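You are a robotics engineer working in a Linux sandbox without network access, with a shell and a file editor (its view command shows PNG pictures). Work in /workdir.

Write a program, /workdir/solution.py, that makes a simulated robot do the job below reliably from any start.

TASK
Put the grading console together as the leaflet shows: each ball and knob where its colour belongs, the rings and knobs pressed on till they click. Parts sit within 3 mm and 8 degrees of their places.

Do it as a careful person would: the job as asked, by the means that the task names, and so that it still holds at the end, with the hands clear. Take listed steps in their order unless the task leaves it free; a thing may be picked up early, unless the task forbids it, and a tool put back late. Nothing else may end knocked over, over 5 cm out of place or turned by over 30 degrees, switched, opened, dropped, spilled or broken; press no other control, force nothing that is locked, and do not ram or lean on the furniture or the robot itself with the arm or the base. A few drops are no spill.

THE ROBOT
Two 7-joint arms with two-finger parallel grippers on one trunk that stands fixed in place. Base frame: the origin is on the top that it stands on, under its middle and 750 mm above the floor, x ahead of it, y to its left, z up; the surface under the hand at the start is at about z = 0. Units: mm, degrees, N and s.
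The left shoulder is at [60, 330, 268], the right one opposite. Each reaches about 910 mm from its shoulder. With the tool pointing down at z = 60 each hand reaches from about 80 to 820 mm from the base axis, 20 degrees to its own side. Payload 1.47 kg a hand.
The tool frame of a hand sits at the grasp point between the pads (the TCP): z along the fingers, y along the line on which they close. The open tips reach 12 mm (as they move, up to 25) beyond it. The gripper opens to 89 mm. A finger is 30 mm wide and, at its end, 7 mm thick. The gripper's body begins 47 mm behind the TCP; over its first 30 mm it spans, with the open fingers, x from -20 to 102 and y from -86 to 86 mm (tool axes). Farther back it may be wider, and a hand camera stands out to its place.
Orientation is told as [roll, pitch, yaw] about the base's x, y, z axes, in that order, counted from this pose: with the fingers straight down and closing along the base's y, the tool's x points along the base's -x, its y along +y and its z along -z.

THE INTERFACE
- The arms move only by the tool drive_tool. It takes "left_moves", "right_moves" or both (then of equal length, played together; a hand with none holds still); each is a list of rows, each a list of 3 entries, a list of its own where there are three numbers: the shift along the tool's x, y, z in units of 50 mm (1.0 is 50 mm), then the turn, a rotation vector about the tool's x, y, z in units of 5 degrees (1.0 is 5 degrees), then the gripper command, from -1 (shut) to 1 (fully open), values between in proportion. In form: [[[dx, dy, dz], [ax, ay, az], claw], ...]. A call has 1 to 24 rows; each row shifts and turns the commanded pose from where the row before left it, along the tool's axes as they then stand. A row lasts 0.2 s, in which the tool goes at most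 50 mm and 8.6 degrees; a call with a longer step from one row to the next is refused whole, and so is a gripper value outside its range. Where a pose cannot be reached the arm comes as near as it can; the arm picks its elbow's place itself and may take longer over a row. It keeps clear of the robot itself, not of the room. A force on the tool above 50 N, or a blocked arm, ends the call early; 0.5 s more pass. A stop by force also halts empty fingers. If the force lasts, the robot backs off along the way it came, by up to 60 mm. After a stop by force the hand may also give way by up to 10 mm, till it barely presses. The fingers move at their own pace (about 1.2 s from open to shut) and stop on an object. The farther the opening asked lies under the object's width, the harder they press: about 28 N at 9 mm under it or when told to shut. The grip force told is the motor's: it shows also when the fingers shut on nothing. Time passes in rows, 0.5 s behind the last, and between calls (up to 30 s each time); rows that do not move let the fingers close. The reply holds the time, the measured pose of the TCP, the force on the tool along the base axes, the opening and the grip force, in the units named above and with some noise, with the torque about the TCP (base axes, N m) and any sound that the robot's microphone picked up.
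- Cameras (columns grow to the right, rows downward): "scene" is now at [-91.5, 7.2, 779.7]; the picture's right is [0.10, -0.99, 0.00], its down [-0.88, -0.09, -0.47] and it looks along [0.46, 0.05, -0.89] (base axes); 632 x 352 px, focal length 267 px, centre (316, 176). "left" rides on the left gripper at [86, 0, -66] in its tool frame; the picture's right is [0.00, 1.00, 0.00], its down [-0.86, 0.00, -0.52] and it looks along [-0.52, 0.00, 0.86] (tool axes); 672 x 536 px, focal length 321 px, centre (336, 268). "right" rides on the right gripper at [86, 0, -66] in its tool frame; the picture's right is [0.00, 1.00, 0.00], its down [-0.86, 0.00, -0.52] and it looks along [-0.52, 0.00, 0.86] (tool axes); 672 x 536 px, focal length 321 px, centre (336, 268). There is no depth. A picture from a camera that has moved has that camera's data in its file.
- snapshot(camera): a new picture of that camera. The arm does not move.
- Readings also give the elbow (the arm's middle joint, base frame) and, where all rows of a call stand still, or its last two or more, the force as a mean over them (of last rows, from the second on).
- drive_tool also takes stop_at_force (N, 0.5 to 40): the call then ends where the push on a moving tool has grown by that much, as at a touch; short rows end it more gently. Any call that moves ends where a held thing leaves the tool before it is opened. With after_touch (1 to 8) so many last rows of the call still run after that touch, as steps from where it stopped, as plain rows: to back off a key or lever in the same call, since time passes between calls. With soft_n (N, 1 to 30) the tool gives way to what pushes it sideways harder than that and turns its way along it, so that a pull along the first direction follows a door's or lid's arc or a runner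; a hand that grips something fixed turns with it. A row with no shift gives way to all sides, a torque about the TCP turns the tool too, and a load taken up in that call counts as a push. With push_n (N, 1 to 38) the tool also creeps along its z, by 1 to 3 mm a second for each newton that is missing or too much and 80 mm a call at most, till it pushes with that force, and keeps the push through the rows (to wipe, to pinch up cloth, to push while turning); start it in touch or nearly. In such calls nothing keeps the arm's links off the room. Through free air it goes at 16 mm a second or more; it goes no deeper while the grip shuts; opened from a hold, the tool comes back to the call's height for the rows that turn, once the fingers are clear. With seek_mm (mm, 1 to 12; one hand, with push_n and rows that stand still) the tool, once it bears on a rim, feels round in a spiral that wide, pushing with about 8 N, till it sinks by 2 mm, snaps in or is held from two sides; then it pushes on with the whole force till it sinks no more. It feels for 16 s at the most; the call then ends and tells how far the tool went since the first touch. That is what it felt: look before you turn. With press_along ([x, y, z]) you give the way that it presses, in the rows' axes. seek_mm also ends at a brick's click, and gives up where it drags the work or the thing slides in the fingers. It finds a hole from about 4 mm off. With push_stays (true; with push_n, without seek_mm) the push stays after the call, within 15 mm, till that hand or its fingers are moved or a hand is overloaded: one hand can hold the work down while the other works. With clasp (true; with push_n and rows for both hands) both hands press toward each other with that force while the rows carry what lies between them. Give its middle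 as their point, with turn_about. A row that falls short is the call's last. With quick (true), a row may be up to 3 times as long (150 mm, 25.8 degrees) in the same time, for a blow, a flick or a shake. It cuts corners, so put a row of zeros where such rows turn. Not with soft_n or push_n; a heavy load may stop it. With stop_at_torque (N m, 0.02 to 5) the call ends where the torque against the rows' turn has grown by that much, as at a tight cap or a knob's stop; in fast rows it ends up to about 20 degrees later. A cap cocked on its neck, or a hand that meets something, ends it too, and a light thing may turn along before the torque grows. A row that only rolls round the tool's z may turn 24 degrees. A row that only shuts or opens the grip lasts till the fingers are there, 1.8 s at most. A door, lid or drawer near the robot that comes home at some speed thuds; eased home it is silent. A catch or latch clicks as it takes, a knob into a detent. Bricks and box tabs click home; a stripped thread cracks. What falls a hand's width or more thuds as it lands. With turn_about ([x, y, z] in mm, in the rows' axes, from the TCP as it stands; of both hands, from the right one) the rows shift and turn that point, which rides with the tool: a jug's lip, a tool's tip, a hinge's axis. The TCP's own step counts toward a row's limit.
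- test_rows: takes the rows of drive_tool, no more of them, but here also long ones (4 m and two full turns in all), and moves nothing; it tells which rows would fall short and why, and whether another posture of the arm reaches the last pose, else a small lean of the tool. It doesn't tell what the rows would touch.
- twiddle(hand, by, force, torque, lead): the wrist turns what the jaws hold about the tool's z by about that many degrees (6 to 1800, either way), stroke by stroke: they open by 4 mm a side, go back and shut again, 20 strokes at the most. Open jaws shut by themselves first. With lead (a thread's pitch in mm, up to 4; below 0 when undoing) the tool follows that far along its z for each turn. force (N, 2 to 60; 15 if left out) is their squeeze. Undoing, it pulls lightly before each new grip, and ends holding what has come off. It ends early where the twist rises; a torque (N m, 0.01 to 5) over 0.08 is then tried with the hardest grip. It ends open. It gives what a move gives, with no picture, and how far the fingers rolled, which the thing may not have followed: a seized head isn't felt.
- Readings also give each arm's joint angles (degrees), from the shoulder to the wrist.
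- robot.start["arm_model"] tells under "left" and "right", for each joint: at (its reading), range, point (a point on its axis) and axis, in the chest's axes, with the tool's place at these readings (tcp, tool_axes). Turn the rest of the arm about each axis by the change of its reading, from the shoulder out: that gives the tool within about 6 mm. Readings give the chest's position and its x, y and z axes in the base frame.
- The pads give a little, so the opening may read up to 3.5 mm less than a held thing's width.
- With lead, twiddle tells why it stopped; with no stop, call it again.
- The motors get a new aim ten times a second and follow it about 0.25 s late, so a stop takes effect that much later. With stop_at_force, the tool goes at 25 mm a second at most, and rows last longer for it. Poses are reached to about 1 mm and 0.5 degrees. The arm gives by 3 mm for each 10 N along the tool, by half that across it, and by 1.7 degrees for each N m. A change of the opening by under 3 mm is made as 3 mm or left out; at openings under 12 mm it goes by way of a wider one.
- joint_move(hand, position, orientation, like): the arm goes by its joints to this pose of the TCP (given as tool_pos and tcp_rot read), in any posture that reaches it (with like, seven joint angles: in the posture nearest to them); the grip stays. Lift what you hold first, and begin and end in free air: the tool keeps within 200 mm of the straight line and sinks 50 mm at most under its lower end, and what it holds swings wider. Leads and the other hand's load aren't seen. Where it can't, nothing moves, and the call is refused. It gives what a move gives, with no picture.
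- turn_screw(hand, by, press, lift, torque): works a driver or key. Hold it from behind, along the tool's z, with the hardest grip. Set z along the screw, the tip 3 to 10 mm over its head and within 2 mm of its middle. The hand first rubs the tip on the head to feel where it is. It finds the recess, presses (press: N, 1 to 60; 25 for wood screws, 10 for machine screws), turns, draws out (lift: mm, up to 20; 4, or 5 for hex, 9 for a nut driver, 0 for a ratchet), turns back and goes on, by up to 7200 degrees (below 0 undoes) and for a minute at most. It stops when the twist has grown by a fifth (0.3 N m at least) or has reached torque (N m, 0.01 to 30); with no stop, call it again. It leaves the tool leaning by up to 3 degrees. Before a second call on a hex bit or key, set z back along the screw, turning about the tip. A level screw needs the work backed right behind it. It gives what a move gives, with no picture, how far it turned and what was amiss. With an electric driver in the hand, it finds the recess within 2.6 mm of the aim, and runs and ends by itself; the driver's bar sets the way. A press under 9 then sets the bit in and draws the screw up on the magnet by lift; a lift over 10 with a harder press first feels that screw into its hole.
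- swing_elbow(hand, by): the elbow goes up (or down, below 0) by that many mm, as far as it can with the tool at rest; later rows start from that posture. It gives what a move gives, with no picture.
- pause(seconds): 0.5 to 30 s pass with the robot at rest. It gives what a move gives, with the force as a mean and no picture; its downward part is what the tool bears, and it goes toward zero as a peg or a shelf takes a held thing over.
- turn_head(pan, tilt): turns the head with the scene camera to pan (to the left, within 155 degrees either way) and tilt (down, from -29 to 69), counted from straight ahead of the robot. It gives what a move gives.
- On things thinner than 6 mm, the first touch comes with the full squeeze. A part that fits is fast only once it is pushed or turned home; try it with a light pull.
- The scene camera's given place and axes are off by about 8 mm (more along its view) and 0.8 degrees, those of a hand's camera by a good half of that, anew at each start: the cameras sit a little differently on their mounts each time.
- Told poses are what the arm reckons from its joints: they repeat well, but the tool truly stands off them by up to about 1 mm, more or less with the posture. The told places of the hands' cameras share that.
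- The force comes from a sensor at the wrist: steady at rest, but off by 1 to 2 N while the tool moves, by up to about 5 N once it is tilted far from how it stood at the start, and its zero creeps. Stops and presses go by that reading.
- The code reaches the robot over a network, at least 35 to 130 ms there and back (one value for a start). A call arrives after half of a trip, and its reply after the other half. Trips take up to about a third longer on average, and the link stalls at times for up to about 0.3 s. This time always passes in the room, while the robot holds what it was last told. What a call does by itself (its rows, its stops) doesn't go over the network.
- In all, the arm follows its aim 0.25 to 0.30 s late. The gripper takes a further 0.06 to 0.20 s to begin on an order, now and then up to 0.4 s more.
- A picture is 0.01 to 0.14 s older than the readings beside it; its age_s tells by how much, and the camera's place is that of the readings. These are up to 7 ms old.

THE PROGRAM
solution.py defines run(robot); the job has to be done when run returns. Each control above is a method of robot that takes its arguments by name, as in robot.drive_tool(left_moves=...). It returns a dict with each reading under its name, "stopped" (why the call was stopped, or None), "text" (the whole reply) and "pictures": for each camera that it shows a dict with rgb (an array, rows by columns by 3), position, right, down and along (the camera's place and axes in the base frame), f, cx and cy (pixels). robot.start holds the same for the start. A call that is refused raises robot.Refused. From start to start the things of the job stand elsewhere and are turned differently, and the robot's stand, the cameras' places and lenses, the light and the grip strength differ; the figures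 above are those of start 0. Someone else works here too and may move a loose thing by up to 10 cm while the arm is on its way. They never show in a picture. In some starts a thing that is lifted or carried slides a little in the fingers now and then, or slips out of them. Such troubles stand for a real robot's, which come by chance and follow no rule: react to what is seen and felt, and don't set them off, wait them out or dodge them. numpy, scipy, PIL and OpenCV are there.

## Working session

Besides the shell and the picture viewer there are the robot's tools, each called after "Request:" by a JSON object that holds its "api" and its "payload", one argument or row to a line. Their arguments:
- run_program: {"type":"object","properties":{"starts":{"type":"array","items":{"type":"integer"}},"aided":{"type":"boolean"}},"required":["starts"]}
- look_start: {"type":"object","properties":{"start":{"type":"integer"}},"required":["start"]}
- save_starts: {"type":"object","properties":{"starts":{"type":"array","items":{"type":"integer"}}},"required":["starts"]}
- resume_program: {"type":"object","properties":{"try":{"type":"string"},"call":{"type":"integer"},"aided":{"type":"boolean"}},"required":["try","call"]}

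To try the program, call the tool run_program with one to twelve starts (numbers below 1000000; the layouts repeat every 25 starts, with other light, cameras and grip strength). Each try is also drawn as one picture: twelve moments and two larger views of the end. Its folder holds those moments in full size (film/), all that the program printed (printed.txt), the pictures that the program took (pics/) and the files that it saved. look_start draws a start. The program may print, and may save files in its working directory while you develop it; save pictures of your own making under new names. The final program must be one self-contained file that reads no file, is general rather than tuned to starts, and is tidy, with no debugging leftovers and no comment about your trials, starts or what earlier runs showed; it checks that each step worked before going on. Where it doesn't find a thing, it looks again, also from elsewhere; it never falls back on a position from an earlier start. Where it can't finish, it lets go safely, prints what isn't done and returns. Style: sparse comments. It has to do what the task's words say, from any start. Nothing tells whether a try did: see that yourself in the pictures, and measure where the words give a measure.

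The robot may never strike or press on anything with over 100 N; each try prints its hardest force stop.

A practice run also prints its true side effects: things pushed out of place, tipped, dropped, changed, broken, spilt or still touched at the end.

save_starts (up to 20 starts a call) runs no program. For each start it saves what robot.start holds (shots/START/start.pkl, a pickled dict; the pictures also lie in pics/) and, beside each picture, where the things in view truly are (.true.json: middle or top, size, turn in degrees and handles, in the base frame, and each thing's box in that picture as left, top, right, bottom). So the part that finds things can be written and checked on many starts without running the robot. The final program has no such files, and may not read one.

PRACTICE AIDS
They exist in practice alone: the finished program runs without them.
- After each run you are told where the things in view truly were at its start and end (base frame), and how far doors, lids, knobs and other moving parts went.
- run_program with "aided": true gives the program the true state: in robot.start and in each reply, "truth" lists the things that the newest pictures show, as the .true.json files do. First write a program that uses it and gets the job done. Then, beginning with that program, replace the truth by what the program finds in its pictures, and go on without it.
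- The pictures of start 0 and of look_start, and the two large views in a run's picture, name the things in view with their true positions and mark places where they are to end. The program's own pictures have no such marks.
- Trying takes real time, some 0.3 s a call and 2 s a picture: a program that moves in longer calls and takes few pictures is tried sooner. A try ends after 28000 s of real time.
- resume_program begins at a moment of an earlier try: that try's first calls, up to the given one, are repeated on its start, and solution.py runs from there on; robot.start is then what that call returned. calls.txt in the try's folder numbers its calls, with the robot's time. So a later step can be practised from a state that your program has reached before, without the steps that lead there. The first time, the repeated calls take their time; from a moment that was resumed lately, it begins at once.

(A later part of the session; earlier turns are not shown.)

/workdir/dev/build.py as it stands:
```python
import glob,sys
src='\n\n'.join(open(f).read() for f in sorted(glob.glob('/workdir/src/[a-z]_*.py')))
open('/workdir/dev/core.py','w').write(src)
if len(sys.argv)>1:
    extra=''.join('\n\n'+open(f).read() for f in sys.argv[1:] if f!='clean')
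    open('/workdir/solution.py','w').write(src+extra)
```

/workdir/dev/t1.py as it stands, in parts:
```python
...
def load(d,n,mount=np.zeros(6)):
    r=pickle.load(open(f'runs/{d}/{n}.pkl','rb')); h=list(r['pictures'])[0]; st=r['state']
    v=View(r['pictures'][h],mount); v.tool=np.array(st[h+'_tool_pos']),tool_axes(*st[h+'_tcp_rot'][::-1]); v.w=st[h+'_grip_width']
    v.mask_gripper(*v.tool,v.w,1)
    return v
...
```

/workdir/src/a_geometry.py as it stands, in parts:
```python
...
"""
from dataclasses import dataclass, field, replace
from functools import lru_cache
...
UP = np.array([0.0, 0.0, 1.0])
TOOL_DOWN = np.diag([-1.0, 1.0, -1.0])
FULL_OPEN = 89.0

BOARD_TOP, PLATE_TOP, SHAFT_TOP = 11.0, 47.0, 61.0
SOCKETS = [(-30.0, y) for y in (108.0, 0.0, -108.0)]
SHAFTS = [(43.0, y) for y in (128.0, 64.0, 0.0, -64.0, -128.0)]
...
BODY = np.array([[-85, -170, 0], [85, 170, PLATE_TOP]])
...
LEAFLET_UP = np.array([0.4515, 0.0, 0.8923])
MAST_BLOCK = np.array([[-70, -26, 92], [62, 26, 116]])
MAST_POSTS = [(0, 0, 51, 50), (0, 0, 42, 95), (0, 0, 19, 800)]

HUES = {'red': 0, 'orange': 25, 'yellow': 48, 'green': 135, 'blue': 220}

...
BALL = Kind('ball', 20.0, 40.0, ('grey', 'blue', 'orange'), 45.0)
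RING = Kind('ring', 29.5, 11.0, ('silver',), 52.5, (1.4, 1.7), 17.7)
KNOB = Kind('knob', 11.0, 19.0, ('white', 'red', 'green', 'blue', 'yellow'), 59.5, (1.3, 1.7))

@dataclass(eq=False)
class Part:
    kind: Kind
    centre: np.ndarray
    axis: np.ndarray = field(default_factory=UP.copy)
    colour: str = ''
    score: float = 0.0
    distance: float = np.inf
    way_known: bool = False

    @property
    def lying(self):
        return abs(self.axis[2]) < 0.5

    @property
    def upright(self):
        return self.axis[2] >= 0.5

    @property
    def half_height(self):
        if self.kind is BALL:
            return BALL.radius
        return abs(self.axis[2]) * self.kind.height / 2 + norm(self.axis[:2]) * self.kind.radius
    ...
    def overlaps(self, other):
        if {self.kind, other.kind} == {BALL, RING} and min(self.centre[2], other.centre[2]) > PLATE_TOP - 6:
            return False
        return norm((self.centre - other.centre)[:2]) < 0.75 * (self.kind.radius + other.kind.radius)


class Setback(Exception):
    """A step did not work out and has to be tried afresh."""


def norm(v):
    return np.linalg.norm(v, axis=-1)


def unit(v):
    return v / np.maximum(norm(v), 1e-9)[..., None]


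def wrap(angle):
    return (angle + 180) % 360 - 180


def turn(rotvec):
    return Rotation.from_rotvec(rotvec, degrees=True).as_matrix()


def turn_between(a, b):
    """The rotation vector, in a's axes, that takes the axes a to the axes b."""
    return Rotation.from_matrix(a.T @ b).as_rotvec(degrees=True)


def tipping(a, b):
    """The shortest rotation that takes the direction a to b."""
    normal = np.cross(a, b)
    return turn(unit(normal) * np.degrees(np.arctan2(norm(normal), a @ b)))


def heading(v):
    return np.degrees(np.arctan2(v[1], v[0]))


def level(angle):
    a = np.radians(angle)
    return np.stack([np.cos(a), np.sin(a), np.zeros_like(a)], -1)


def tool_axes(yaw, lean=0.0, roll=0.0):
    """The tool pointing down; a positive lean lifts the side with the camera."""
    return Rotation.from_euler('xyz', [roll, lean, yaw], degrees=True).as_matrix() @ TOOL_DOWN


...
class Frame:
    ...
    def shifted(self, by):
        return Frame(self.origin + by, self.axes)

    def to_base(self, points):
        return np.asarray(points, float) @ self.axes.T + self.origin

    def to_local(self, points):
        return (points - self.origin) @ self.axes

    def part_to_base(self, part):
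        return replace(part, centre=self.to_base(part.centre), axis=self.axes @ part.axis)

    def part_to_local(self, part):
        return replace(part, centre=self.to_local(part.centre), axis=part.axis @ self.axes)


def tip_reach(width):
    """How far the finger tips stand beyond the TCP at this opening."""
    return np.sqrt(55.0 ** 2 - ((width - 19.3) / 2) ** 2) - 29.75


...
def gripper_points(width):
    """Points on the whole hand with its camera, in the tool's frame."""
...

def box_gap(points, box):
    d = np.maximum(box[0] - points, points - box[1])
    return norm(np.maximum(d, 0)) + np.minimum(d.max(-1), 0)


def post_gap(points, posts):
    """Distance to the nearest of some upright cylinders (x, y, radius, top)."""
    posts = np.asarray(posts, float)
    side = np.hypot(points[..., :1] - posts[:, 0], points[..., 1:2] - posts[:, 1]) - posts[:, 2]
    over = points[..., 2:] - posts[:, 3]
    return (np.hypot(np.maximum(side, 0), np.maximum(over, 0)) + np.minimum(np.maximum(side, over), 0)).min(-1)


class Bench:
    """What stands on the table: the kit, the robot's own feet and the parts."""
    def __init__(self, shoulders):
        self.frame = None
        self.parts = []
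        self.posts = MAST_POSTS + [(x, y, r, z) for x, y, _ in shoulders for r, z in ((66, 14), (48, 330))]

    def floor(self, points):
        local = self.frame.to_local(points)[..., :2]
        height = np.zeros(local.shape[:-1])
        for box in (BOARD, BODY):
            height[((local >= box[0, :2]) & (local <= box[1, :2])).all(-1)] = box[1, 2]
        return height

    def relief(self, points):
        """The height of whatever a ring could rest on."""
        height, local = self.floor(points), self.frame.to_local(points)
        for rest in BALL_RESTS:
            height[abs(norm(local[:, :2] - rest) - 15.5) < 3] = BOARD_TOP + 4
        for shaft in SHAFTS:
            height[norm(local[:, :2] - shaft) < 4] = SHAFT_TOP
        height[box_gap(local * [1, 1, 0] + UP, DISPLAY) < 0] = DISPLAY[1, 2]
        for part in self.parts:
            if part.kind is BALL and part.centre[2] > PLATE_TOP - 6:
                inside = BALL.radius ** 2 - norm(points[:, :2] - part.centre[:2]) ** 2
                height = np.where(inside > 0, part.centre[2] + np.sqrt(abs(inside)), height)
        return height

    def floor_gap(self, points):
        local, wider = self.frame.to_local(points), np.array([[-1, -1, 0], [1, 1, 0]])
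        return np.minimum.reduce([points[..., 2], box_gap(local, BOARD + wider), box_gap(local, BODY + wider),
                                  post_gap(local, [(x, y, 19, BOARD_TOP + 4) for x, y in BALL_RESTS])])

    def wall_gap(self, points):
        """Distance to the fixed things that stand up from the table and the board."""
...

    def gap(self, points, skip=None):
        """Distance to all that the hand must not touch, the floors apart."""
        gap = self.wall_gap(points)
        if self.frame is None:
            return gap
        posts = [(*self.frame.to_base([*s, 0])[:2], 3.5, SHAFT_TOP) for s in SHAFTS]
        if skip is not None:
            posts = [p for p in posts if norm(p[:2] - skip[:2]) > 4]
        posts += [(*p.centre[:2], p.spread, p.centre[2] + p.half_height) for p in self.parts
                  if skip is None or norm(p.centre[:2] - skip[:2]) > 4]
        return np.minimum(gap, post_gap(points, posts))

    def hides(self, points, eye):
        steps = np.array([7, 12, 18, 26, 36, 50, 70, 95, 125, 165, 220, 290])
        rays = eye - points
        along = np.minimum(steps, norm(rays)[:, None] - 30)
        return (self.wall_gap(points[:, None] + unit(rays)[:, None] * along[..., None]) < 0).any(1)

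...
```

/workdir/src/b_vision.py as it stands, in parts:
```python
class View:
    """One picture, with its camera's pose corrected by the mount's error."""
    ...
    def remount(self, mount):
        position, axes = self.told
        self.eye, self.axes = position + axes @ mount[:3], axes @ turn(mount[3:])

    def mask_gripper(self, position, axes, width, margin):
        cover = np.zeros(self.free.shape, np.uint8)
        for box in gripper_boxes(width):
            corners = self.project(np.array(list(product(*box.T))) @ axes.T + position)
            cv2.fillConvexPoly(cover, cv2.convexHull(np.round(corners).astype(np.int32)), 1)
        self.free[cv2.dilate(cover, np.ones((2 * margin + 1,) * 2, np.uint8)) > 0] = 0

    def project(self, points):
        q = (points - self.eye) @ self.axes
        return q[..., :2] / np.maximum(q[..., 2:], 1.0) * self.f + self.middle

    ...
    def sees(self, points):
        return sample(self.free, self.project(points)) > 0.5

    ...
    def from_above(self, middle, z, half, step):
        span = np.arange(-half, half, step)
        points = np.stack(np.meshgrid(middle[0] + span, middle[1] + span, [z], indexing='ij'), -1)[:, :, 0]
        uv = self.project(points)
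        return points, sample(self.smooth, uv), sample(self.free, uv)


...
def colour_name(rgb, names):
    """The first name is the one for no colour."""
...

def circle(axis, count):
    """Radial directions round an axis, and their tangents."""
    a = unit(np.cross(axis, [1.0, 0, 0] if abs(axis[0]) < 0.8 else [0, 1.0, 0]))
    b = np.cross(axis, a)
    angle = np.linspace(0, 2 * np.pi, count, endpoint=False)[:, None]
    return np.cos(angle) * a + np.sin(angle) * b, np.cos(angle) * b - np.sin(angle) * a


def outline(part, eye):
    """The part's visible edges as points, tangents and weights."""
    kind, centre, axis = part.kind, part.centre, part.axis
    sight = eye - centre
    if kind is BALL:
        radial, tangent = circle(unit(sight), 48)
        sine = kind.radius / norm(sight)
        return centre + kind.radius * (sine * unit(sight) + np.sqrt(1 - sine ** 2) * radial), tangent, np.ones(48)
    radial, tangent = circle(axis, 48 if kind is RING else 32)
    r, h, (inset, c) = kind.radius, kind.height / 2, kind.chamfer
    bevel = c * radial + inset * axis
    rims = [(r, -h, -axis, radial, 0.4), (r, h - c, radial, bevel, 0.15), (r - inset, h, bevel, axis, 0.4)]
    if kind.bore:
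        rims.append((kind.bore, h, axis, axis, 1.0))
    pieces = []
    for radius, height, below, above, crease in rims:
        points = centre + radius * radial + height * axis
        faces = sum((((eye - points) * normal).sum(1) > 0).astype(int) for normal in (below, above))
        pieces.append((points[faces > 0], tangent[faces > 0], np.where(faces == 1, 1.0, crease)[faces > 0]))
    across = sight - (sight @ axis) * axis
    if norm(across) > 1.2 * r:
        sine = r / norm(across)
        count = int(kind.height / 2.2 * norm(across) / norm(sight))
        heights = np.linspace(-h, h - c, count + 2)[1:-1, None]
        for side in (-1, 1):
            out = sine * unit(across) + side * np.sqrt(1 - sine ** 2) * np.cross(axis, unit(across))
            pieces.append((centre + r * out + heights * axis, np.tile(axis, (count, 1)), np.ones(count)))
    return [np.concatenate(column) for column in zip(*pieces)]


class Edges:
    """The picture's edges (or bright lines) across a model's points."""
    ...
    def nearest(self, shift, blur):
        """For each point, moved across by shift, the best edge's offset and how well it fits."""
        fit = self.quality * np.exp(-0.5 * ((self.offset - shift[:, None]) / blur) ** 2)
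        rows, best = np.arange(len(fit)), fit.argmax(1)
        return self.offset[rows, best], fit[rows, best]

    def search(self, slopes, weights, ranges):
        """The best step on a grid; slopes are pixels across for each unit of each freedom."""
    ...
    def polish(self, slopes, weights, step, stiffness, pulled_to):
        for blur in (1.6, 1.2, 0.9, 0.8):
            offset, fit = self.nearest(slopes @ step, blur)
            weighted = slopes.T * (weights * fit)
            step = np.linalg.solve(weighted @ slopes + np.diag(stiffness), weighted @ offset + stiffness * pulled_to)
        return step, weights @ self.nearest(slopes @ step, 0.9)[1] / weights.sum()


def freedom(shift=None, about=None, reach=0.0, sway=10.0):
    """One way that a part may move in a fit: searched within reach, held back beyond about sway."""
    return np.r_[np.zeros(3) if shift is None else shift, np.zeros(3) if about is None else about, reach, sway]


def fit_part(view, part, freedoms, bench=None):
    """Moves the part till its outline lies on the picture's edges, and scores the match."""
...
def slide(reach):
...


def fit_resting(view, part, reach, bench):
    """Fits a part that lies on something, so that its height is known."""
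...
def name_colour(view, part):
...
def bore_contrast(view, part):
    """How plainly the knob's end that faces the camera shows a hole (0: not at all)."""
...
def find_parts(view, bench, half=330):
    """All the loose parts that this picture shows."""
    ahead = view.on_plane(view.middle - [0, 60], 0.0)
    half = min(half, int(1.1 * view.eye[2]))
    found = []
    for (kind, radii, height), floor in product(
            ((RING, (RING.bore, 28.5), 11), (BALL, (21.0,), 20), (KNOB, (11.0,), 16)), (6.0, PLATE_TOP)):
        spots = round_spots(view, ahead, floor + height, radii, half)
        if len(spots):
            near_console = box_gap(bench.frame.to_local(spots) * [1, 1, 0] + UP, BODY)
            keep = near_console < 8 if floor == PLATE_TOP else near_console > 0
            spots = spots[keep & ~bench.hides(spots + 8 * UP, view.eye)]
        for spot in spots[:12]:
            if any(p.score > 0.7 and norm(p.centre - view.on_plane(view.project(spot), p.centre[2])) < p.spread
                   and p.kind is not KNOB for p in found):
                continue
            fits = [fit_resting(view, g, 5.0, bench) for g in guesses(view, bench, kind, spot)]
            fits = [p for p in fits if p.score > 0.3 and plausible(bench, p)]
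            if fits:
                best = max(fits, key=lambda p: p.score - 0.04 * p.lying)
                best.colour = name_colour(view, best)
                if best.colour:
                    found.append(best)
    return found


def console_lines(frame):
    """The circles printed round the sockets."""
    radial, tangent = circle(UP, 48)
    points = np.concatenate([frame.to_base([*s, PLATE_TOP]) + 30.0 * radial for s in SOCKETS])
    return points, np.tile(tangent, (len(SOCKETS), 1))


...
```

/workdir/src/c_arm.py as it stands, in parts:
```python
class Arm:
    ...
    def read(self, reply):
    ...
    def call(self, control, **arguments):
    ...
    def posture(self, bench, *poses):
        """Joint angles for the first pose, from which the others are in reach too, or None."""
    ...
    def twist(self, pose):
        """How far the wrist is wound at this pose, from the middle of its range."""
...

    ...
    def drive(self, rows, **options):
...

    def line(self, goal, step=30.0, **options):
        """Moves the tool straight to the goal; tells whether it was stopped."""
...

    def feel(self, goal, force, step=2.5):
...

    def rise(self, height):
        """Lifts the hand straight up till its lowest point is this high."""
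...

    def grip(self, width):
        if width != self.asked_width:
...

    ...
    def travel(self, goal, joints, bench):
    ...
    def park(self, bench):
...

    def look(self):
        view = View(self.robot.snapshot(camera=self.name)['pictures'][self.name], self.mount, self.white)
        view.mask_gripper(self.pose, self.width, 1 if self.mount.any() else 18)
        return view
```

```bash
cd /workdir; python3 - <<'EOF'
s=open('src/a_geometry.py').read()
s=s.replace("FULL_OPEN = 89.0\n","FULL_OPEN = 89.0\nCAMERA = np.array([86.0, 0.0, -66.0])\nCARRY_HEIGHT = 92.0\n")
s=s.replace("MAST_BLOCK = np.array([[-70, -26, 92], [62, 26, 116]])","MAST_BLOCK = np.array([[-70, -26, 0], [62, 26, 116]])")
s=s.replace('''    """A step did not work out and has to be tried afresh."""

''','''    """A step did not work out and has to be tried afresh."""


class Refusal(Setback):
    """The arm could not make a move."""


class Slip(Setback):
    def __init__(self, part):
        super().__init__('it slipped out of the fingers')
        self.part = part

''')
s=s.replace('''class Setback(''','''@dataclass(eq=False)
class Seat:
    kind: Kind
    colour: str
    spot: tuple
    filled: bool = False
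    clicked: bool = False
    done: bool = False

    def __str__(self):
        return f'{self.colour} {self.kind.name} at y = {self.spot[1]:.0f} on the console'

    def takes(self, part):
        return part.kind is self.kind and part.colour == self.colour

    def part(self, frame):
        """The part as it rests on this seat before it is pressed home."""
        return Part(self.kind, frame.to_base([*self.spot, self.kind.seated + 1.3 * (self.kind is not BALL)]),
                    colour=self.colour)


class Setback(''',1)
s=s.replace('''def box_gap(''','''def circle(axis, count):
    """Radial directions round an axis, and their tangents."""
    a = unit(np.cross(axis, [1.0, 0, 0] if abs(axis[0]) < 0.8 else [0, 1.0, 0]))
    b = np.cross(axis, a)
    angle = np.linspace(0, 2 * np.pi, count, endpoint=False)[:, None]
    return np.cos(angle) * a + np.sin(angle) * b, np.cos(angle) * b - np.sin(angle) * a


def hull_points(part):
    rim = part.kind.radius * circle(part.axis, 12)[0]
    return np.concatenate([part.centre + side * part.kind.height / 2 * part.axis + rim for side in (-1, 1)])


def box_gap(''',1)
s=s.replace("        self.parts = []\n","        self.parts, self.seats = [], []\n")
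s=s.replace('''    def floor(self, points):''','''    def fitted(self):
        return [seat.part(self.frame) for seat in self.seats if seat.filled]

    def floor(self, points):''',1)
s=s.replace("        for part in self.parts:\n            if part.kind is BALL and part.centre[2] > PLATE_TOP - 6:","        for part in self.fitted():\n            if part.kind is BALL:")
old=s[s.index("    def gap(self"):s.index("    def hides(")]
new='''    def air_gap(self, points):
        """Distance to the walls and to the layer in which parts may lie."""
        gap = np.minimum(self.wall_gap(points), points[..., 2] - 55)
        if self.frame is None:
            return gap
        return np.minimum(gap, box_gap(self.frame.to_local(points), BODY + [0 * UP, 25 * UP]))

    def gap(self, points, skip=None):
        """Distance to all that the hand must not touch, apart from the floors and what is at skip."""
        posts = [(*self.frame.to_base([*s, 0])[:2], 3.5, SHAFT_TOP) for s in SHAFTS]
        posts += [(*p.centre[:2], p.spread, p.centre[2] + p.half_height) for p in self.parts + self.fitted()]
        posts = [p for p in posts if skip is None or norm(p[:2] - skip[:2]) > 5]
        return np.minimum(self.wall_gap(points), post_gap(points, posts))

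'''
s=s.replace(old,new)
open('src/a_geometry.py','w').write(s)

s=open('src/b_vision.py').read()
old=s[s.index("def circle(axis"):s.index("def outline(")]
s=s.replace(old,'')
s=s.replace("def mask_gripper(self, position, axes, width, margin):","def mask_gripper(self, pose, width, margin):").replace("self.project(np.array(list(product(*box.T))) @ axes.T + position)","self.project(pose.to_base(list(product(*box.T))))")
s=s[:s.index("def console_lines")]
s=s.replace('''                if best.colour:
                    found.append(best)
    return found
''','''                if best.colour:
                    found.append(best)
    kept = bench.fitted()
    for part in sorted(found, key=lambda p: -p.score):
        if not any(part.overlaps(other) for other in kept):
            kept.append(part)
    return [part for part in kept if part.score > 0.42]
''')
s+='''def fit_held(view, tool, held):
    """The held part in the tool's frame, as the picture shows it."""
    x, y, z = tool.axes.T
    freedoms = [freedom(shift=x, reach=7), freedom(shift=z, reach=6), freedom(shift=y, reach=1.5, sway=2)]
    if held.kind is not BALL:
        freedoms += [freedom(about=y, reach=10, sway=6), freedom(about=x, sway=1.0)]
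    fits = []
    for pitch, shift in [(0, 0 * UP)] + [(p, s) for p in (0, -22, 22, -45, 45) for s in (0 * UP, 9 * UP)][1:]:
        guess = replace(held, centre=held.centre + shift, axis=turn([0, pitch, 0]) @ held.axis)
        fits.append(fit_part(view, tool.part_to_base(guess), freedoms))
        if fits[0].score > 0.5:
            break
    best = max(fits, key=lambda p: p.score)
    return tool.part_to_local(best) if best.score > 0.35 else held


def fit_seated(view, part):
    freedoms = slide(5.0) + [freedom(shift=UP, reach=2, sway=1.5)]
    if part.kind is not BALL:
        freedoms += [freedom(about=level(a), sway=3) for a in (0.0, 90.0)]
    return fit_part(view, part, freedoms)


def console_guesses(view):
    """Frames where a dark plate of the console's size lies on something lighter, the likeliest first."""
    points, image, free = view.from_above((380, 0), 35, 560, 4.0)
    light = np.log(image.mean(2) + 10)
    light[free < 0.5] = np.median(light[free > 0.5])
    offsets = 4.0 * np.stack(np.mgrid[-56:57, -56:57, 0:1], -1)[:, :, 0]
    yaws, scores = np.arange(-90, 90, 3), []
    for yaw in yaws:
        local = Frame.flat(0, 0, yaw).to_local(offsets)[..., :2]
        score = 0
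        for i, side in product((0, 1), (-1, 1)):
            out = side * local[..., i] - BODY[1, i] - 4
            kernel = np.sign(out) * (abs(out) < 24) * (abs(local[..., 1 - i]) < BODY[1, 1 - i])
            kernel = np.where(kernel > 0, 1 / (kernel > 0).sum(), 0) - np.where(kernel < 0, 1 / (kernel < 0).sum(), 0)
            score = score + np.tanh(2 * cv2.filter2D(light, -1, np.float32(kernel)))
        scores.append(score)
    best, turned = np.max(scores, 0), yaws[np.argmax(scores, 0)]
    peaks = (best == cv2.dilate(best, np.ones((25, 25), np.uint8))) & (best > 1.9)
    found = sorted(zip(-best[peaks], *points[peaks].T[:2], turned[peaks]))
    return [Frame.flat(x, y, yaw + 180 * (level(yaw)[:2] @ (x, y) < 0)) for _, x, y, yaw in found[:2]]


def console_marks(bench):
    """Circles that show where the console is: the printed ones, or else the edges of the rings."""
    ringed = [seat.spot for seat in bench.seats if seat.kind is RING and seat.filled]
    top = RING.seated + RING.height / 2
    marks = [(spot, PLATE_TOP, 30.0) for spot in SOCKETS if spot not in ringed]
    printed = bool(marks)
    marks = marks or [(spot, top, r) for spot in ringed for r in (RING.bore, RING.radius - RING.chamfer[0])]
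    radial, tangent = circle(UP, 48)
    points = np.concatenate([np.array([*spot, z]) + r * radial for spot, z, r in marks])
    return points, np.tile(tangent, (len(marks), 1)), printed


def console_edges(view, bench, frame, reach):
    local, tangents, printed = console_marks(bench)
    seen = view.sees(frame.to_base(local))
    if seen.sum() < 30:
        return None, None
    points = frame.to_base(local[seen])
    scale = view.f / ((points - view.eye) @ view.axes[:, 2]).min()
    return local[seen], Edges(view, points, tangents[seen] @ frame.axes.T, 6 + 1.6 * scale * reach, printed)


def fit_console(view, bench, reach):
    """The console's frame as this picture has it, and how well it matches."""
    frame, score, gone = bench.frame, 0.0, np.zeros(4)
    stiffness = 1 / (np.array([2, 2, 2, 0.05]) * reach) ** 2
    for first in (True, False):
        local, edges = console_edges(view, bench, frame, reach * first)
        if edges is None:
            return frame, 0.0
        slopes = np.c_[edges.pull, np.radians(np.cross(local @ frame.axes.T, edges.pull)[:, 2])]
        weights = np.ones(len(local))
        step = edges.search(slopes, weights, reach * np.array([1, 1, 0.3, 0.2])) if first else np.zeros(4)
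        step, score = edges.polish(slopes, weights, step, stiffness, -gone)
        gone += step
        frame = Frame(frame.origin + step[:3], turn(step[3] * UP) @ frame.axes)
    return frame, score


def calibrate(sightings, bench):
    """The camera's mount and the console's frame that agree best with these (view, frame) pairs."""
    marks = []
    for view, frame in sightings:
        local, edges = console_edges(view, bench, frame, 0)
        offset, fit = edges.nearest(np.zeros(len(local)), 1.5)
        marks.append((view, local, edges.uv + offset[:, None] * edges.normal, edges.normal * fit[:, None]))

    def misfit(x):
        errors = [x[:3] / 5.0, x[3:6] / 0.45]
        for view, local, uv, normal in marks:
            view.remount(x[:6])
            errors.append(((view.project(Frame.flat(*x[6:]).to_base(local)) - uv) * normal).sum(1) * 0.6)
        return np.concatenate(errors)

    start = np.r_[np.zeros(6), bench.frame.origin[:2], bench.frame.yaw]
    x = least_squares(misfit, start, loss='soft_l1').x
    misfit(x)
    return x[:6], Frame.flat(*x[6:])


def light_cast(views, frame):
    """The colour that the grey plate takes on in these pictures."""
    plate = frame.to_base([(x, y, PLATE_TOP) for x in (8, 16, 24) for y in range(-150, 151, 10)])
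    colour = np.median([view.colour(plate) for view in views], 0) / PLATE_TINT
    return colour / colour.mean()
'''
open('src/b_vision.py','w').write(s)
s=open('src/a_geometry.py').read()
s=s.replace("HUES = {","PLATE_TINT = np.array([0.97, 0.99, 1.04])\nHUES = {")
open('src/a_geometry.py','w').write(s)
EOF
cat > src/d_plan.py <<'EOF'
@dataclass
class Plan:
    cost: float
    arm: Arm
    pose: Frame
    width: float = 0.0
    held: Part = None
    hover: Frame = None
    joints: np.ndarray = None

    def at_hand(self):
        """Whether the arm already hovers about where this plan begins."""
        pose = self.arm.pose
        return norm(self.hover.origin - pose.origin) < 25 and norm(turn_between(pose.axes, self.hover.axes)) < 12


def pose_for(held, part, yaw):
    """The tool's pose that makes the held part coincide with the given one."""
    axes = tool_axes(yaw)
    axes = tipping(axes @ held.axis, part.axis) @ axes
    return Frame(part.centre - axes @ held.centre, axes)


def grips(part):
    """Ways to hold a part, as (cost, the part in the tool's frame, the tool's yaws)."""
    kind = part.kind
    tip = tip_reach(2 * kind.radius)
    depths, least = {BALL: ((6, 0), (2.5, 4)), RING: ((3.5, 0), (2, 3)), KNOB: ((5.5, 0), (1.5, 2), (-3, 7))}[kind], 1.0
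    if part.lying:
        depths = ((8.5, 0), (5, 3))
    leans = (0, -10, -20, 15, 30, 45, 60) if part.lying else (0, -15, 15, -30, 30)
    for (depth, cost), lean, x in product(depths, leans, (0, -4, 4, -8, 8, -11, 11)):
        sine, cosine = np.sin(np.radians(lean)), np.cos(np.radians(lean))
        inside = (depth - (15 * np.sign(lean) + x) * sine) / cosine
        if inside < min(least, depth):
            continue
        held = replace(part, centre=np.array([x, 0, tip - inside]), axis=np.array([sine, 0, -cosine]))
        cost += 0.04 * x * x + 0.2 * abs(lean) * (not part.lying) + max(0, depth - inside)
        if part.upright:
            yield cost, held, np.arange(0, 360, 15.0)
        elif part.lying:
            for side in (-1, 1):
                held = replace(held, axis=side * np.array([cosine, 0, sine]))
                yield cost + min(set_down_leans(held), default=[99])[0], held, [heading(-side * part.axis)]
        else:
            held = replace(held, axis=-held.axis)
            yield cost + min(set_down_leans(held), default=[99])[0], held, np.arange(0, 360, 15.0)


def set_down_leans(held):
    """(cost, lean, the tool's height) for setting a held part down so that it stands, or else lies."""
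    slant = np.degrees(np.arctan2(held.axis[0], -held.axis[2]))
    body = gripper_points(round(2 * held.kind.radius))
    for lean in np.r_[np.clip(slant, -30, 62), np.arange(-20, 63, 10.25) if held.kind is KNOB else []]:
        tool = Frame(np.zeros(3), tool_axes(0, lean))
        part, off = tool.part_to_base(held), abs(wrap(slant - lean))
        height = part.half_height - part.centre[2]
        drop = max(0, (2 + 8 * (body[:, 2] < -10) - tool.to_base(body)[:, 2]).max() - height)
        if off < 31 or held.kind is RING:
            yield 0.2 * off + 2.5 * drop + 0.02 * abs(lean), lean, height + drop
        elif abs(off - 90) < 31:
            yield 30 + 0.2 * abs(off - 90) + 2.5 * drop, lean, height + drop


class Planner:
    """Picks hands and poses; costs weigh tight room, awkward grips and long ways."""

    def __init__(self, arms, bench):
        self.arms, self.bench = arms, bench
        self.active = arms[0]
        self.failed = []

    def effort(self, arm, pose):
        stretch = 0.03 * max(0, norm((pose.origin - arm.shoulder)[:2]) - 580)
        winding = abs(arm.twist(pose) - arm.twist(arm.pose))
        shunned = sum(other is arm and norm(pose.origin[:2] - bad.origin[:2]) < 40
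                      and norm(turn_between(pose.axes, bad.axes)) < 25 for other, bad in self.failed)
        return stretch + 0.008 * winding + 1.5 * (winding > 7) + 6 * (arm is not self.active) + 12 * shunned

    def crowding(self, pose, widths, skip):
        body = np.concatenate([gripper_points(round(w)) for w in widths])
        points, bulky = pose.to_base(body), 5 * (body[:, 2] < -10)
        floor = (self.bench.floor_gap(points) - bulky).min()
        gap = (self.bench.gap(points, skip) - bulky).min() if floor > 0.3 else -np.inf
        return 8 * max(0, 1.9 - floor) + 0.25 * max(0, 9 - gap) ** 2 if gap > -1 else np.inf

    def cheapest(self, plans, surcharge, descend=True):
        """The best plan that its arm can carry out, or None."""
        best, lowest, costs = None, np.inf, [p.cost + self.effort(p.arm, p.pose) for p in plans]
        for i in np.argsort(costs):
            if costs[i] >= lowest - 0.3:
                break
            plan = plans[i]
            if norm((plan.pose.origin - plan.arm.shoulder)[:2]) > 850:
                continue
            plan.hover = plan.pose
            if descend:
                body = np.r_[gripper_points(round(plan.width)), hull_points(plan.held)]
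                plan.hover = plan.pose.shifted(max(35, CARRY_HEIGHT - plan.pose.to_base(body)[:, 2].min()) * UP)
            plan.cost = costs[i] + surcharge(plan)
            if plan.cost < lowest:
                plan.joints = plan.arm.posture(self.bench, plan.hover, *[plan.pose] * descend)
                if plan.joints is not None:
                    plan.cost += 0.06 * abs(plan.joints[2])
                    if plan.cost < lowest:
                        best, lowest = plan, plan.cost
        return best

    def view(self, target, distance, sights, arms=None):
        """A look at the target along one of the sights, each (cost, yaw, angle from the vertical)."""
        plans = []
        for arm, (cost, yaw, tilt), (extra, lean) in product(arms or self.arms, sights, ((0, 18), (2, 0), (2, 34))):
            eye = target + distance * (np.cos(np.radians(tilt)) * UP - np.sin(np.radians(tilt)) * level(yaw))
            axes = tool_axes(yaw, lean - tilt)
            plans.append(Plan(cost + extra, arm, Frame(eye - axes @ CAMERA, axes)))

        def surcharge(plan):
            blocked = self.bench.air_gap(plan.pose.to_base(plan.arm.body())).min() < 15
            return np.inf if blocked or self.bench.hides(target[None], plan.pose.to_base(CAMERA))[0] else 0

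        return self.cheapest(plans, surcharge, descend=False)

    def grasp(self, part, seat):
        size = 2 * part.kind.radius
        plans = []
        for arm in self.arms:
            seating = self.seating(arm, next(grips(seat.part(self.bench.frame)))[1], seat)
            onward = 0.03 * max(0, norm((seating.pose.origin - arm.shoulder)[:2]) - 580) if seating else 30
            for (cost, held, yaws), (spare, extra) in product(grips(part), ((16, 0), (9, 3))):
                plans += [Plan(cost + extra + onward * part.upright, arm, pose_for(held, part, yaw), size + spare, held)
                          for yaw in yaws]

        def surcharge(plan):
            cost = self.crowding(plan.pose, (plan.width, size), part.centre)
            if np.isfinite(cost):
                cost += 12 * self.bench.hides(hull_points(part) + 2 * UP, plan.hover.to_base(CAMERA)).mean()
            return cost

        return self.cheapest(plans, surcharge)

    def seating(self, arm, held, seat):
        if held.axis[2] > -0.78:
            return None
        part, size = seat.part(self.bench.frame), 2 * seat.kind.radius
        plans = []
        for yaw in np.arange(-180, 180, 15.0):
            pose = pose_for(held, part, self.bench.frame.yaw + yaw)
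            drop = max(0, PLATE_TOP + 2 - pose.to_base(gripper_points(round(size)))[:, 2].min())
            if drop < (16 if seat.kind is BALL else 3):
                plans.append(Plan(0.025 * abs(yaw), arm, pose.shifted(drop * UP), size + 11, held))
        return self.cheapest(plans, lambda plan: self.crowding(plan.pose, (size, plan.width), part.centre))

    def pressing(self, seat):
        part = seat.part(self.bench.frame)
        width = {BALL: 51, RING: 44, KNOB: 0}[seat.kind]
        held = Part(seat.kind, (tip_reach(width) + part.half_height) * UP, -UP)
        plans = [Plan(0.01 * abs(yaw), arm, pose_for(held, part, self.bench.frame.yaw + yaw), width, held)
                 for arm in self.arms for yaw in np.arange(-180, 180, 15.0)]
        return self.cheapest(plans, lambda plan: self.crowding(plan.pose, (width,), part.centre))

    def free_spots(self, held, seat):
        """Flat, roomy spots for a part on its way to the seat, as (cost, spot)."""
        bench, here = self.bench, self.active.pose.origin
        spots = bench.frame.to_base(list(product(range(-245, 130, 20), range(-400, 401, 20), [0])))
        spots[:, 2] = bench.floor(spots)
        round_about = spots[:, None] + (held.kind.radius + 20) * level(np.arange(0, 360, 30))
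        flat = (bench.floor_gap(round_about + 5 * UP).min(1) > 4.9) & (bench.floor(round_about) == spots[:, 2:]).all(1)
        room = bench.gap(spots + 10 * UP) - held.kind.radius
        goal = seat.part(bench.frame).centre
        taker = min(self.arms, key=lambda arm: norm(goal - arm.shoulder) - 130 * (arm is self.active))
        cost = 0.15 * np.maximum(0, 65 - room) + 0.01 * norm((spots - here)[:, :2]) + 0.005 * norm(spots - goal)
        for arm in (self.active, taker):
            cost += 0.1 * np.maximum(0, abs(norm((spots - arm.shoulder)[:, :2]) - 450) - 150)
        chosen = []
        for i in np.argsort(cost):
            if flat[i] and room[i] > 30 and spots[i, 2] < PLATE_TOP and all(norm(spots[i] - s) > 35 for _, s in chosen):
                chosen.append((cost[i], spots[i]))
        return chosen[:14]

    def set_down(self, held, seat):
        size, plans = 2 * held.kind.radius, []
        for (cost, spot), (extra, lean, height), yaw in product(
                self.free_spots(held, seat), sorted(set_down_leans(held))[:4], np.arange(0, 360, 22.5)):
            axes = tool_axes(yaw, lean)
            origin = spot - axes @ held.centre * [1, 1, 0] + height * UP
            plans.append(Plan(cost + extra, self.active, Frame(origin, axes), size + 14, held))
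        return self.cheapest(plans, lambda plan: self.crowding(plan.pose, (size, plan.width), None))
EOF
cat > src/e_job.py <<'EOF'
class Job:
    def __init__(self, robot):
        self.robot = robot
        self.arms = [Arm(robot, 'left'), Arm(robot, 'right')]
        self.bench = Bench([arm.shoulder for arm in self.arms])
        self.planner = Planner(self.arms, self.bench)
        self.last_seen = None
        self.misses = 0

    @property
    def arm(self):
        return self.planner.active

    def go(self, plan):
        if plan is None:
            raise Setback('no hand can get there')
        if plan.arm is not self.arm:
            self.arm.park(self.bench)
            self.planner.active = plan.arm
        try:
            plan.arm.travel(plan.hover, plan.joints, self.bench)
        except Refusal:
            self.planner.failed.append((plan.arm, plan.pose))
            raise

    def look_at(self, target, distance, sights=FROM_ABOVE, arms=None):
        """A picture of the target, or None if no camera gets to see it."""
        for _ in range(3):
            plan = self.planner.view(target, distance, sights, arms)
            if plan is None:
                return None
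            try:
                self.go(plan)
                return self.arm.look()
            except Refusal:
                continue

    def find_console(self):
        for arm in self.arms:
            arm.park(self.bench)
        for pan, tilt in ((0, 60), (35, 55), (-35, 55), (0, 42)):
            self.robot.turn_head(pan=pan, tilt=tilt)
            for guess in console_guesses(View(self.robot.snapshot(camera='scene')['pictures']['scene'])):
                self.bench.frame = guess
                view = self.look_at(guess.to_base([*SOCKETS[1], PLATE_TOP]), 300)
                frame, score = fit_console(view, self.bench, 28) if view else (None, 0)
                if score > 0.4:
                    self.bench.frame = Frame.flat(*frame.origin[:2], frame.yaw)
                    return view
        raise Setback('the console was not found')

    def calibrate_hand(self, arm, views):
        """Finds how the hand's camera sits on its mount, from looks at the console from several sides."""
        yaws = [arm.pose.yaw for _ in views]
        sightings = [(view, fit_console(view, self.bench, 12)[0]) for view in views]
        for distance in (300, 170, 190, 220, 260)[len(views):]:
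            sights = [(cost + 40 * sum(abs(wrap(yaw - used)) < 85 for used in yaws), yaw, tilt)
                      for cost, yaw, tilt in FROM_ABOVE]
            view = self.look_at(self.bench.frame.to_base([*SOCKETS[1], PLATE_TOP]), distance, sights, [arm])
            frame, score = fit_console(view, self.bench, 14) if view else (None, 0)
            if score > 0.4:
                yaws.append(arm.pose.yaw)
                sightings.append((view, frame))
            if len(sightings) == 3:
                break
        if len(sightings) < 2:
            raise Setback(f'the {arm.name} camera did not get a clear look at the console')
        arm.mount, self.bench.frame = calibrate(sightings, self.bench)
        arm.white = light_cast([view for view, _ in sightings], self.bench.frame)

    def get_ready(self):
        view = self.find_console()
        first = self.arm
        for arm in sorted(self.arms, key=lambda arm: arm is not first):
            self.calibrate_hand(arm, [view] if arm is first else [])
            for spot in self.bench.frame.to_base(SURVEY):
                if arm is min(self.arms, key=lambda other: abs(norm((spot - other.shoulder)[:2]) - 380)):
                    self.scan(self.look_at(spot, 290, arms=[arm]))
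        self.bench.seats = ([Seat(BALL, c, s) for c, s in zip(BALL_ORDER, SOCKETS)]
                            + [Seat(RING, 'silver', s) for s in SOCKETS]
                            + [Seat(KNOB, c, s) for c, s in zip(KNOB_ORDER, SHAFTS)])

    def scan(self, view):
        """Brings the list of loose parts up to date with a picture; gives those that it shows."""
        if view is None:
            return []
        found, kept = find_parts(view, self.bench), []
        for old in self.bench.parts:
            new = next((p for p in found if p.overlaps(old)), None)
            if new is None:
                rim = hull_points(old)
                plain = view.sees(rim).all() and not self.bench.hides(rim + 2 * UP, view.eye).any()
                if not (plain and norm(old.centre - view.eye) < max(old.distance - 40, 260)):
                    kept.append(old)
            elif new.distance > max(old.distance + 30, 260) and new.score < old.score + 0.15:
                found.remove(new)
                kept.append(old)
            elif old.way_known and new.kind is old.kind and abs(new.axis @ old.axis) > 0.9:
                new.axis, new.way_known = new.axis * np.sign(new.axis @ old.axis), True
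        self.bench.parts = kept + found
        return found

    def find(self, seat):
        """The loose parts for this seat; looks round, from where it was last seen, till there is one."""
        spots = list(self.bench.frame.to_base(SURVEY + WIDER_SURVEY))
        if self.last_seen is not None:
            spots.sort(key=lambda spot: norm(spot - self.last_seen))
            spots.insert(0, self.last_seen * [1, 1, 0] + 20 * UP)
        looks = [(spot, 290, FROM_ABOVE) for spot in spots] + [(spot, 230, FROM_ASIDE) for spot in spots[:10]]
        while not any(map(seat.takes, self.bench.parts)):
            if not looks:
                raise Missing('it is nowhere to be seen')
            self.scan(self.look_at(*looks.pop(0)))
        return [part for part in self.bench.parts if seat.takes(part)]

    def tell_ends(self, knob):
        """Points a lying knob's axis away from the end with the hole."""
        contrasts = {}
        for side in (1, -1):
            sights = [(0.1 * abs(off) + 0.1 * abs(tilt - 48), heading(-side * knob.axis) + off, tilt)
                      for off in (0, -20, 20, -35, 35) for tilt in (48, 38, 28)]
            view = self.look_at(knob.centre + side * KNOB.height / 2 * knob.axis, 205, sights)
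            if view:
                seen = fit_resting(view, knob, 4.0, self.bench)
                if seen.score < 0.35:
                    self.scan(view)
                    raise Setback('it no longer lies as it did')
                contrasts[side] = bore_contrast(view, seen)
        if not contrasts:
            raise Setback('neither of its ends can be seen')
        knob.axis = knob.axis * (1 if contrasts.get(-1, BORE_CONTRAST) > contrasts.get(1, BORE_CONTRAST) else -1)
        knob.way_known = True

    def line_up(self, seat):
        """Hovers over the part for this seat and gives the plan to grasp it."""
        parts = self.find(seat)
        best = max(p.score for p in parts)
        part = min(parts, key=lambda p: (p.score < best - 0.2, norm(p.centre - seat.part(self.bench.frame).centre)))
        fresh = False
        for _ in range(5):
            self.last_seen = part.centre
            if part.lying and not part.way_known:
                self.tell_ends(part)
                fresh = False
            plan = self.planner.grasp(part, seat)
            if plan is None:
                self.scan(self.look_at(part.centre, 200))
                raise Setback('there is no room to grasp it')
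            if fresh and plan.at_hand():
                return part, plan
            self.go(plan)
            self.arm.grip(plan.width)
            view = self.arm.look()
            seen = [p for p in self.scan(view) if seat.takes(p)]
            if not seen:
                self.bench.parts = [p for p in self.bench.parts if p is not part]
                raise Setback('it is not where it was')
            part, fresh = min(seen, key=lambda p: norm(p.centre - self.last_seen)), True
            if part.kind is KNOB and part.upright and bore_contrast(view, part) > BORE_CONTRAST:
                part.axis = -UP
        raise Setback('the hand could not be lined up with it')

    def fetch(self, seat):
        part, plan = self.line_up(seat)
        arm, size = self.arm, 2 * seat.kind.radius
        arm.grip(plan.width)
        arm.line(plan.pose.shifted(30 * UP * (part.centre[2] < 40) + 15 * UP))
        arm.feel(plan.pose, 6, step=4)
        if norm(arm.pose.origin - plan.pose.origin) > 3.5:
            self.planner.failed.append((arm, plan.pose))
            raise Setback('the hand met something on its way down')
        arm.grip(size - 12)
        if not size - 4.5 < arm.width < size + 2:
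            arm.grip(plan.width)
            raise Setback('the fingers did not close on it')
        self.bench.parts.remove(part)
        held = arm.pose.part_to_local(part)
        arm.held = replace(held, centre=held.centre * [1, 0, 1], axis=unit(held.axis * [1, 0, 1]))
        if part.kind is BALL:
            arm.held.axis = -UP
        self.misses = 0
        arm.rise(CARRY_HEIGHT)

    def deliver(self, seat):
        """Carries the held part to its seat, or to a free spot if it has to be gripped anew."""
        arm, view = self.arm, None
        for _ in range(5):
            seating = self.misses < 2 and self.planner.seating(arm, arm.held, seat)
            plan = seating or self.planner.set_down(arm.held, seat)
            if view and plan and plan.at_hand():
                return self.insert(seat, plan, view) if seating else self.set_down(plan)
            self.go(plan)
            view = arm.look()
            arm.held = fit_held(view, arm.pose, arm.held)
            if not seating:
                self.scan(view)
        raise Setback('no place was found to let go of it')

    def set_down(self, plan):
        arm = self.arm
        arm.line(plan.pose.shifted(25 * UP))
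        arm.feel(plan.pose.shifted(-1.0 * UP), 4, step=2)
        if arm.pose.origin[2] > plan.pose.origin[2] + 5:
            self.planner.failed.append((arm, plan.pose))
            raise Setback('the spot to set it down was not free')
        self.release(plan.width)

    def release(self, width):
        arm = self.arm
        part, arm.held = arm.pose.part_to_base(arm.held), None
        arm.grip(width)
        self.last_seen = part.centre
        arm.rise(CARRY_HEIGHT)

    def insert(self, seat, plan, view):
        arm = self.arm
        frame, score = fit_console(view, self.bench, 4)
        goal = plan.pose
        if score > 0.35:
            goal = goal.shifted(seat.part(frame).centre - seat.part(self.bench.frame).centre)
        arm.clicked = False
        above = goal.shifted((15 if seat.kind is KNOB else 12) * UP)
        arm.line(above)
        if norm((arm.pose.origin - above.origin)[:2]) > 0.35:
            arm.line(above)
        arm.feel(goal.shifted(-(0 if seat.kind is BALL else 2) * UP), 7, step=1.2)
        if seat.kind is KNOB and arm.pose.origin[2] > goal.origin[2] + 4.5:
            arm.drive([(np.zeros(3), np.zeros(3))] * 6, push_n=8, seek_mm=4, press_along=(-UP @ arm.pose.axes).tolist())
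        if arm.pose.origin[2] > goal.origin[2] + 4.5:
            self.misses += 1
            raise Setback('it did not slide onto its seat')
        seat.filled = True
        self.release(plan.width)
        seat.clicked = arm.clicked

    def secure(self, seat):
        """Checks that the part sits on its seat, and presses it home if it has to click."""
        plan = self.planner.pressing(seat)
        self.go(plan)
        arm, expected = self.arm, seat.part(self.bench.frame)
        view = arm.look()
        part = fit_seated(view, expected)
        if not is_seated(view, part, expected):
            seat.filled = seat.clicked = False
            self.last_seen = expected.centre
            self.scan(view)
            raise Setback('it is not on its seat')
        if seat.kind is not BALL:
            touch = plan.pose.shifted((part.centre - expected.centre) * [1, 1, 0])
            arm.grip(plan.width)
            arm.clicked = seat.clicked
            for force in (24, 32, 40):
                arm.line(touch.shifted(4 * UP))
                arm.feel(touch.shifted(-19 * UP), force, step=1.0)
                if arm.clicked:
                    break
            arm.rise(CARRY_HEIGHT)
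            seat.clicked = arm.clicked
            if not seat.clicked:
                self.planner.failed.append((arm, plan.pose))
                raise Setback('it did not click')
        seat.done = True

    def complete(self, seat):
        self.last_seen, setbacks = None, 0
        for _ in range(30):
            try:
                if self.arm.held:
                    self.deliver(seat)
                elif seat.filled:
                    self.secure(seat)
                else:
                    self.fetch(seat)
            except Setback as setback:
                print(f'{seat}: {setback}')
                setbacks += 1
                if isinstance(setback, Slip):
                    self.last_seen = setback.part.centre
                    self.arm.call('pause', seconds=1.5)
                if isinstance(setback, Missing) or setbacks > 8:
                    break
                with suppress(Setback):
                    self.arm.rise(CARRY_HEIGHT)
            if seat.done:
                break
        self.let_go(seat)

    def let_go(self, seat):
        """Leaves the hand empty and lifted."""
        arm = self.arm
        with suppress(Setback):
            if arm.held:
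                self.misses = 2
                self.deliver(seat)
        with suppress(Setback):
            if arm.held:
                arm.feel(arm.pose.shifted(-arm.pose.origin[2] * UP), 4)
                self.release(2 * arm.held.kind.radius + 12)
            arm.rise(CARRY_HEIGHT)

    def inspect(self):
        """Looks over the console and reopens the seats whose part is not seen in place."""
        view = self.look_at(self.bench.frame.to_base([0, 0, PLATE_TOP]), 240)
        for seat in self.bench.seats:
            expected = seat.part(self.bench.frame)
            if seat.done and not (view and is_seated(view, fit_seated(view, expected), expected)):
                seat.done = False

    def assemble(self):
        self.get_ready()
        for round_ in range(3):
            for seat in self.bench.seats:
                beneath = [s for s in self.bench.seats if s.spot == seat.spot and s.kind is BALL and s is not seat]
                if not seat.done and all(s.done for s in beneath):
                    self.complete(seat)
            if round_ == 0:
                self.inspect()
            if all(seat.done for seat in self.bench.seats):
                break


def run(robot):
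    job = Job(robot)
    try:
        job.assemble()
    except Setback as setback:
        print(f'Stopped: {setback}')
    with suppress(Setback):
        job.arm.park(job.bench)
    left = [str(seat) for seat in job.bench.seats if not seat.done] if job.bench.seats else ['the whole console']
    print('Not done: ' + '; '.join(left) if left else 'The console is put together.')
EOF
python3 - <<'EOF'
s=open('/workdir/src/a_geometry.py').read()
s=s.replace("from dataclasses","from contextlib import suppress\nfrom dataclasses",1)
s=s.replace("PLATE_TINT =","""SURVEY = [(x, y, 20.0) for x, y in ((-170, 270), (30, 270), (-190, 0), (90, 0), (-170, -270), (30, -270))]
WIDER_SURVEY = [(x, y, 20.0) for x, y in product((-300, -60, 180), (-500, 500))] + [
    (x, y, 20.0) for x, y in product((-340, 260), (-280, 280))]
FROM_ABOVE = [(0.2 * tilt, yaw, tilt) for tilt in (0, 15, 30, 45) for yaw in np.arange(0, 360, 20.0)]
FROM_ASIDE = [(0.2 * abs(tilt - 30), yaw, tilt) for _, yaw, tilt in FROM_ABOVE]

BALL_ORDER = ('blue', 'grey', 'orange')
KNOB_ORDER = ('red', 'green', 'blue', 'yellow', 'white')
BORE_CONTRAST = 0.15
PLATE_TINT =""",1)
s=s.replace('''class Slip(''','''class Missing(Setback):
    """A part was searched for in vain."""


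class Slip(''',1)
open('/workdir/src/a_geometry.py','w').write(s)
s=open('/workdir/src/b_vision.py').read()
s=s.replace('''def console_guesses(''','''def is_seated(view, part, expected):
    if part.kind is BALL:
        cap = expected.centre + 17 * UP + 8 * circle(UP, 12)[0]
        plate = expected.centre + 2 * UP + 38 * circle(UP, 12)[0]
        colour = view.colour(cap)
        return colour_name(colour, BALL.colours) == expected.colour and colour.max() > 0.8 * view.colour(plate).max()
    return (part.score > 0.35 and norm((part.centre - expected.centre)[:2]) < 2.8 and part.axis[2] > 0.99
            and name_colour(view, part) == expected.colour)


def console_guesses(''',1)
open('/workdir/src/b_vision.py','w').write(s)
EOF
cd /workdir; python3 dev/build.py; cat > dev/t2.py <<'EOF'
import sys,pickle,time,json; sys.path.insert(0,'dev')
from core import *
for s in range(25):
    d=pickle.load(open(f'shots/{s}/start.pkl','rb'))
    b=[t for t in json.load(open(f'shots/{s}/pics/000_scene.true.json'))['things'] if 'body' in t['name']][0]
    t=time.time(); g=console_guesses(View(d['pictures']['scene']))
    print(s,b['centre'][:2],b['yaw']+90,[(np.round(f.origin[:2]-b['centre'][:2]).tolist(),round(f.yaw)) for f in g],round(time.time()-t,2))
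EOF
python3 dev/t2.py
```

```text
0 [360.0, -20.0] 0.0 [([0.0, -4.0], 0), ([396.0, -80.0], 3)] 10.58
1 [360.0, -20.0] 0.0 [([-4.0, -24.0], 0), ([464.0, -444.0], 9)] 7.52
2 [360.0, -20.0] 0.0 [([-16.0, 16.0], 0), ([40.0, 16.0], 0)] 7.62
3 [360.0, 80.0] 0.0 [([0.0, 4.0], 0), ([576.0, 248.0], 90)] 6.62
4 [360.0, -220.0] 0.0 [([12.0, -28.0], 0), ([576.0, 116.0], -87)] 6.86
5 [360.0, -20.0] 0.0 [([576.0, 172.0], 90), ([576.0, 44.0], 90)] 5.96
6 [360.0, 80.0] 0.0 [([-4.0, 0.0], 0), ([384.0, 100.0], 3)] 5.94
7 [360.0, -20.0] 0.0 [([-8.0, -4.0], 0), ([72.0, -80.0], -90)] 5.82
8 [410.0, -184.0] 45.0 [([-22.0, 16.0], 45), ([286.0, 676.0], 51)] 6.06
9 [360.0, 80.0] 0.0 [([-4.0, 0.0], 0), ([484.0, -232.0], -87)] 5.85
10 [310.0, 30.0] 0.0 [([-6.0, -10.0], 0), ([490.0, -386.0], -96)] 5.81
11 [360.0, -20.0] 0.0 [([8.0, 4.0], 0), ([64.0, 4.0], 0)] 5.4
12 [360.0, 180.0] 0.0 [([-20.0, -8.0], 0), ([572.0, -388.0], -18)] 5.8
13 [360.0, 80.0] 0.0 [([-4.0, -12.0], 0), ([272.0, -92.0], -6)] 5.61
14 [310.0, 30.0] 0.0 [([-2.0, 2.0], 0), ([422.0, -454.0], 30)] 5.82
15 [360.0, -20.0] 0.0 [([-4.0, -4.0], 0), ([576.0, 184.0], 90)] 5.33
16 [310.0, -20.0] 0.0 [([-14.0, -8.0], 0), ([534.0, -388.0], -96)] 5.49
17 [360.0, -20.0] 0.0 [([0.0, 0.0], 0), ([452.0, -356.0], -102)] 4.92
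18 [360.0, -120.0] 0.0 [([-8.0, -8.0], 0), ([48.0, -8.0], 0)] 5.57
19 [360.0, -20.0] 0.0 [([-4.0, 0.0], 0), ([76.0, -76.0], -90)] 5.02
20 [360.0, 180.0] 0.0 [([-16.0, -20.0], 0), ([572.0, -408.0], 6)] 5.29
21 [360.0, 180.0] 0.0 [([576.0, -336.0], -90), ([16.0, 4.0], 0)] 4.93
22 [310.0, 30.0] 0.0 [([-10.0, -2.0], 0), ([534.0, -214.0], -90)] 5.31
23 [360.0, -20.0] 0.0 [([4.0, 4.0], 0), ([488.0, -260.0], -93)] 4.84
24 [360.0, -20.0] 0.0 [([-12.0, -8.0], 0), ([44.0, -8.0], 0)] 5.56
```

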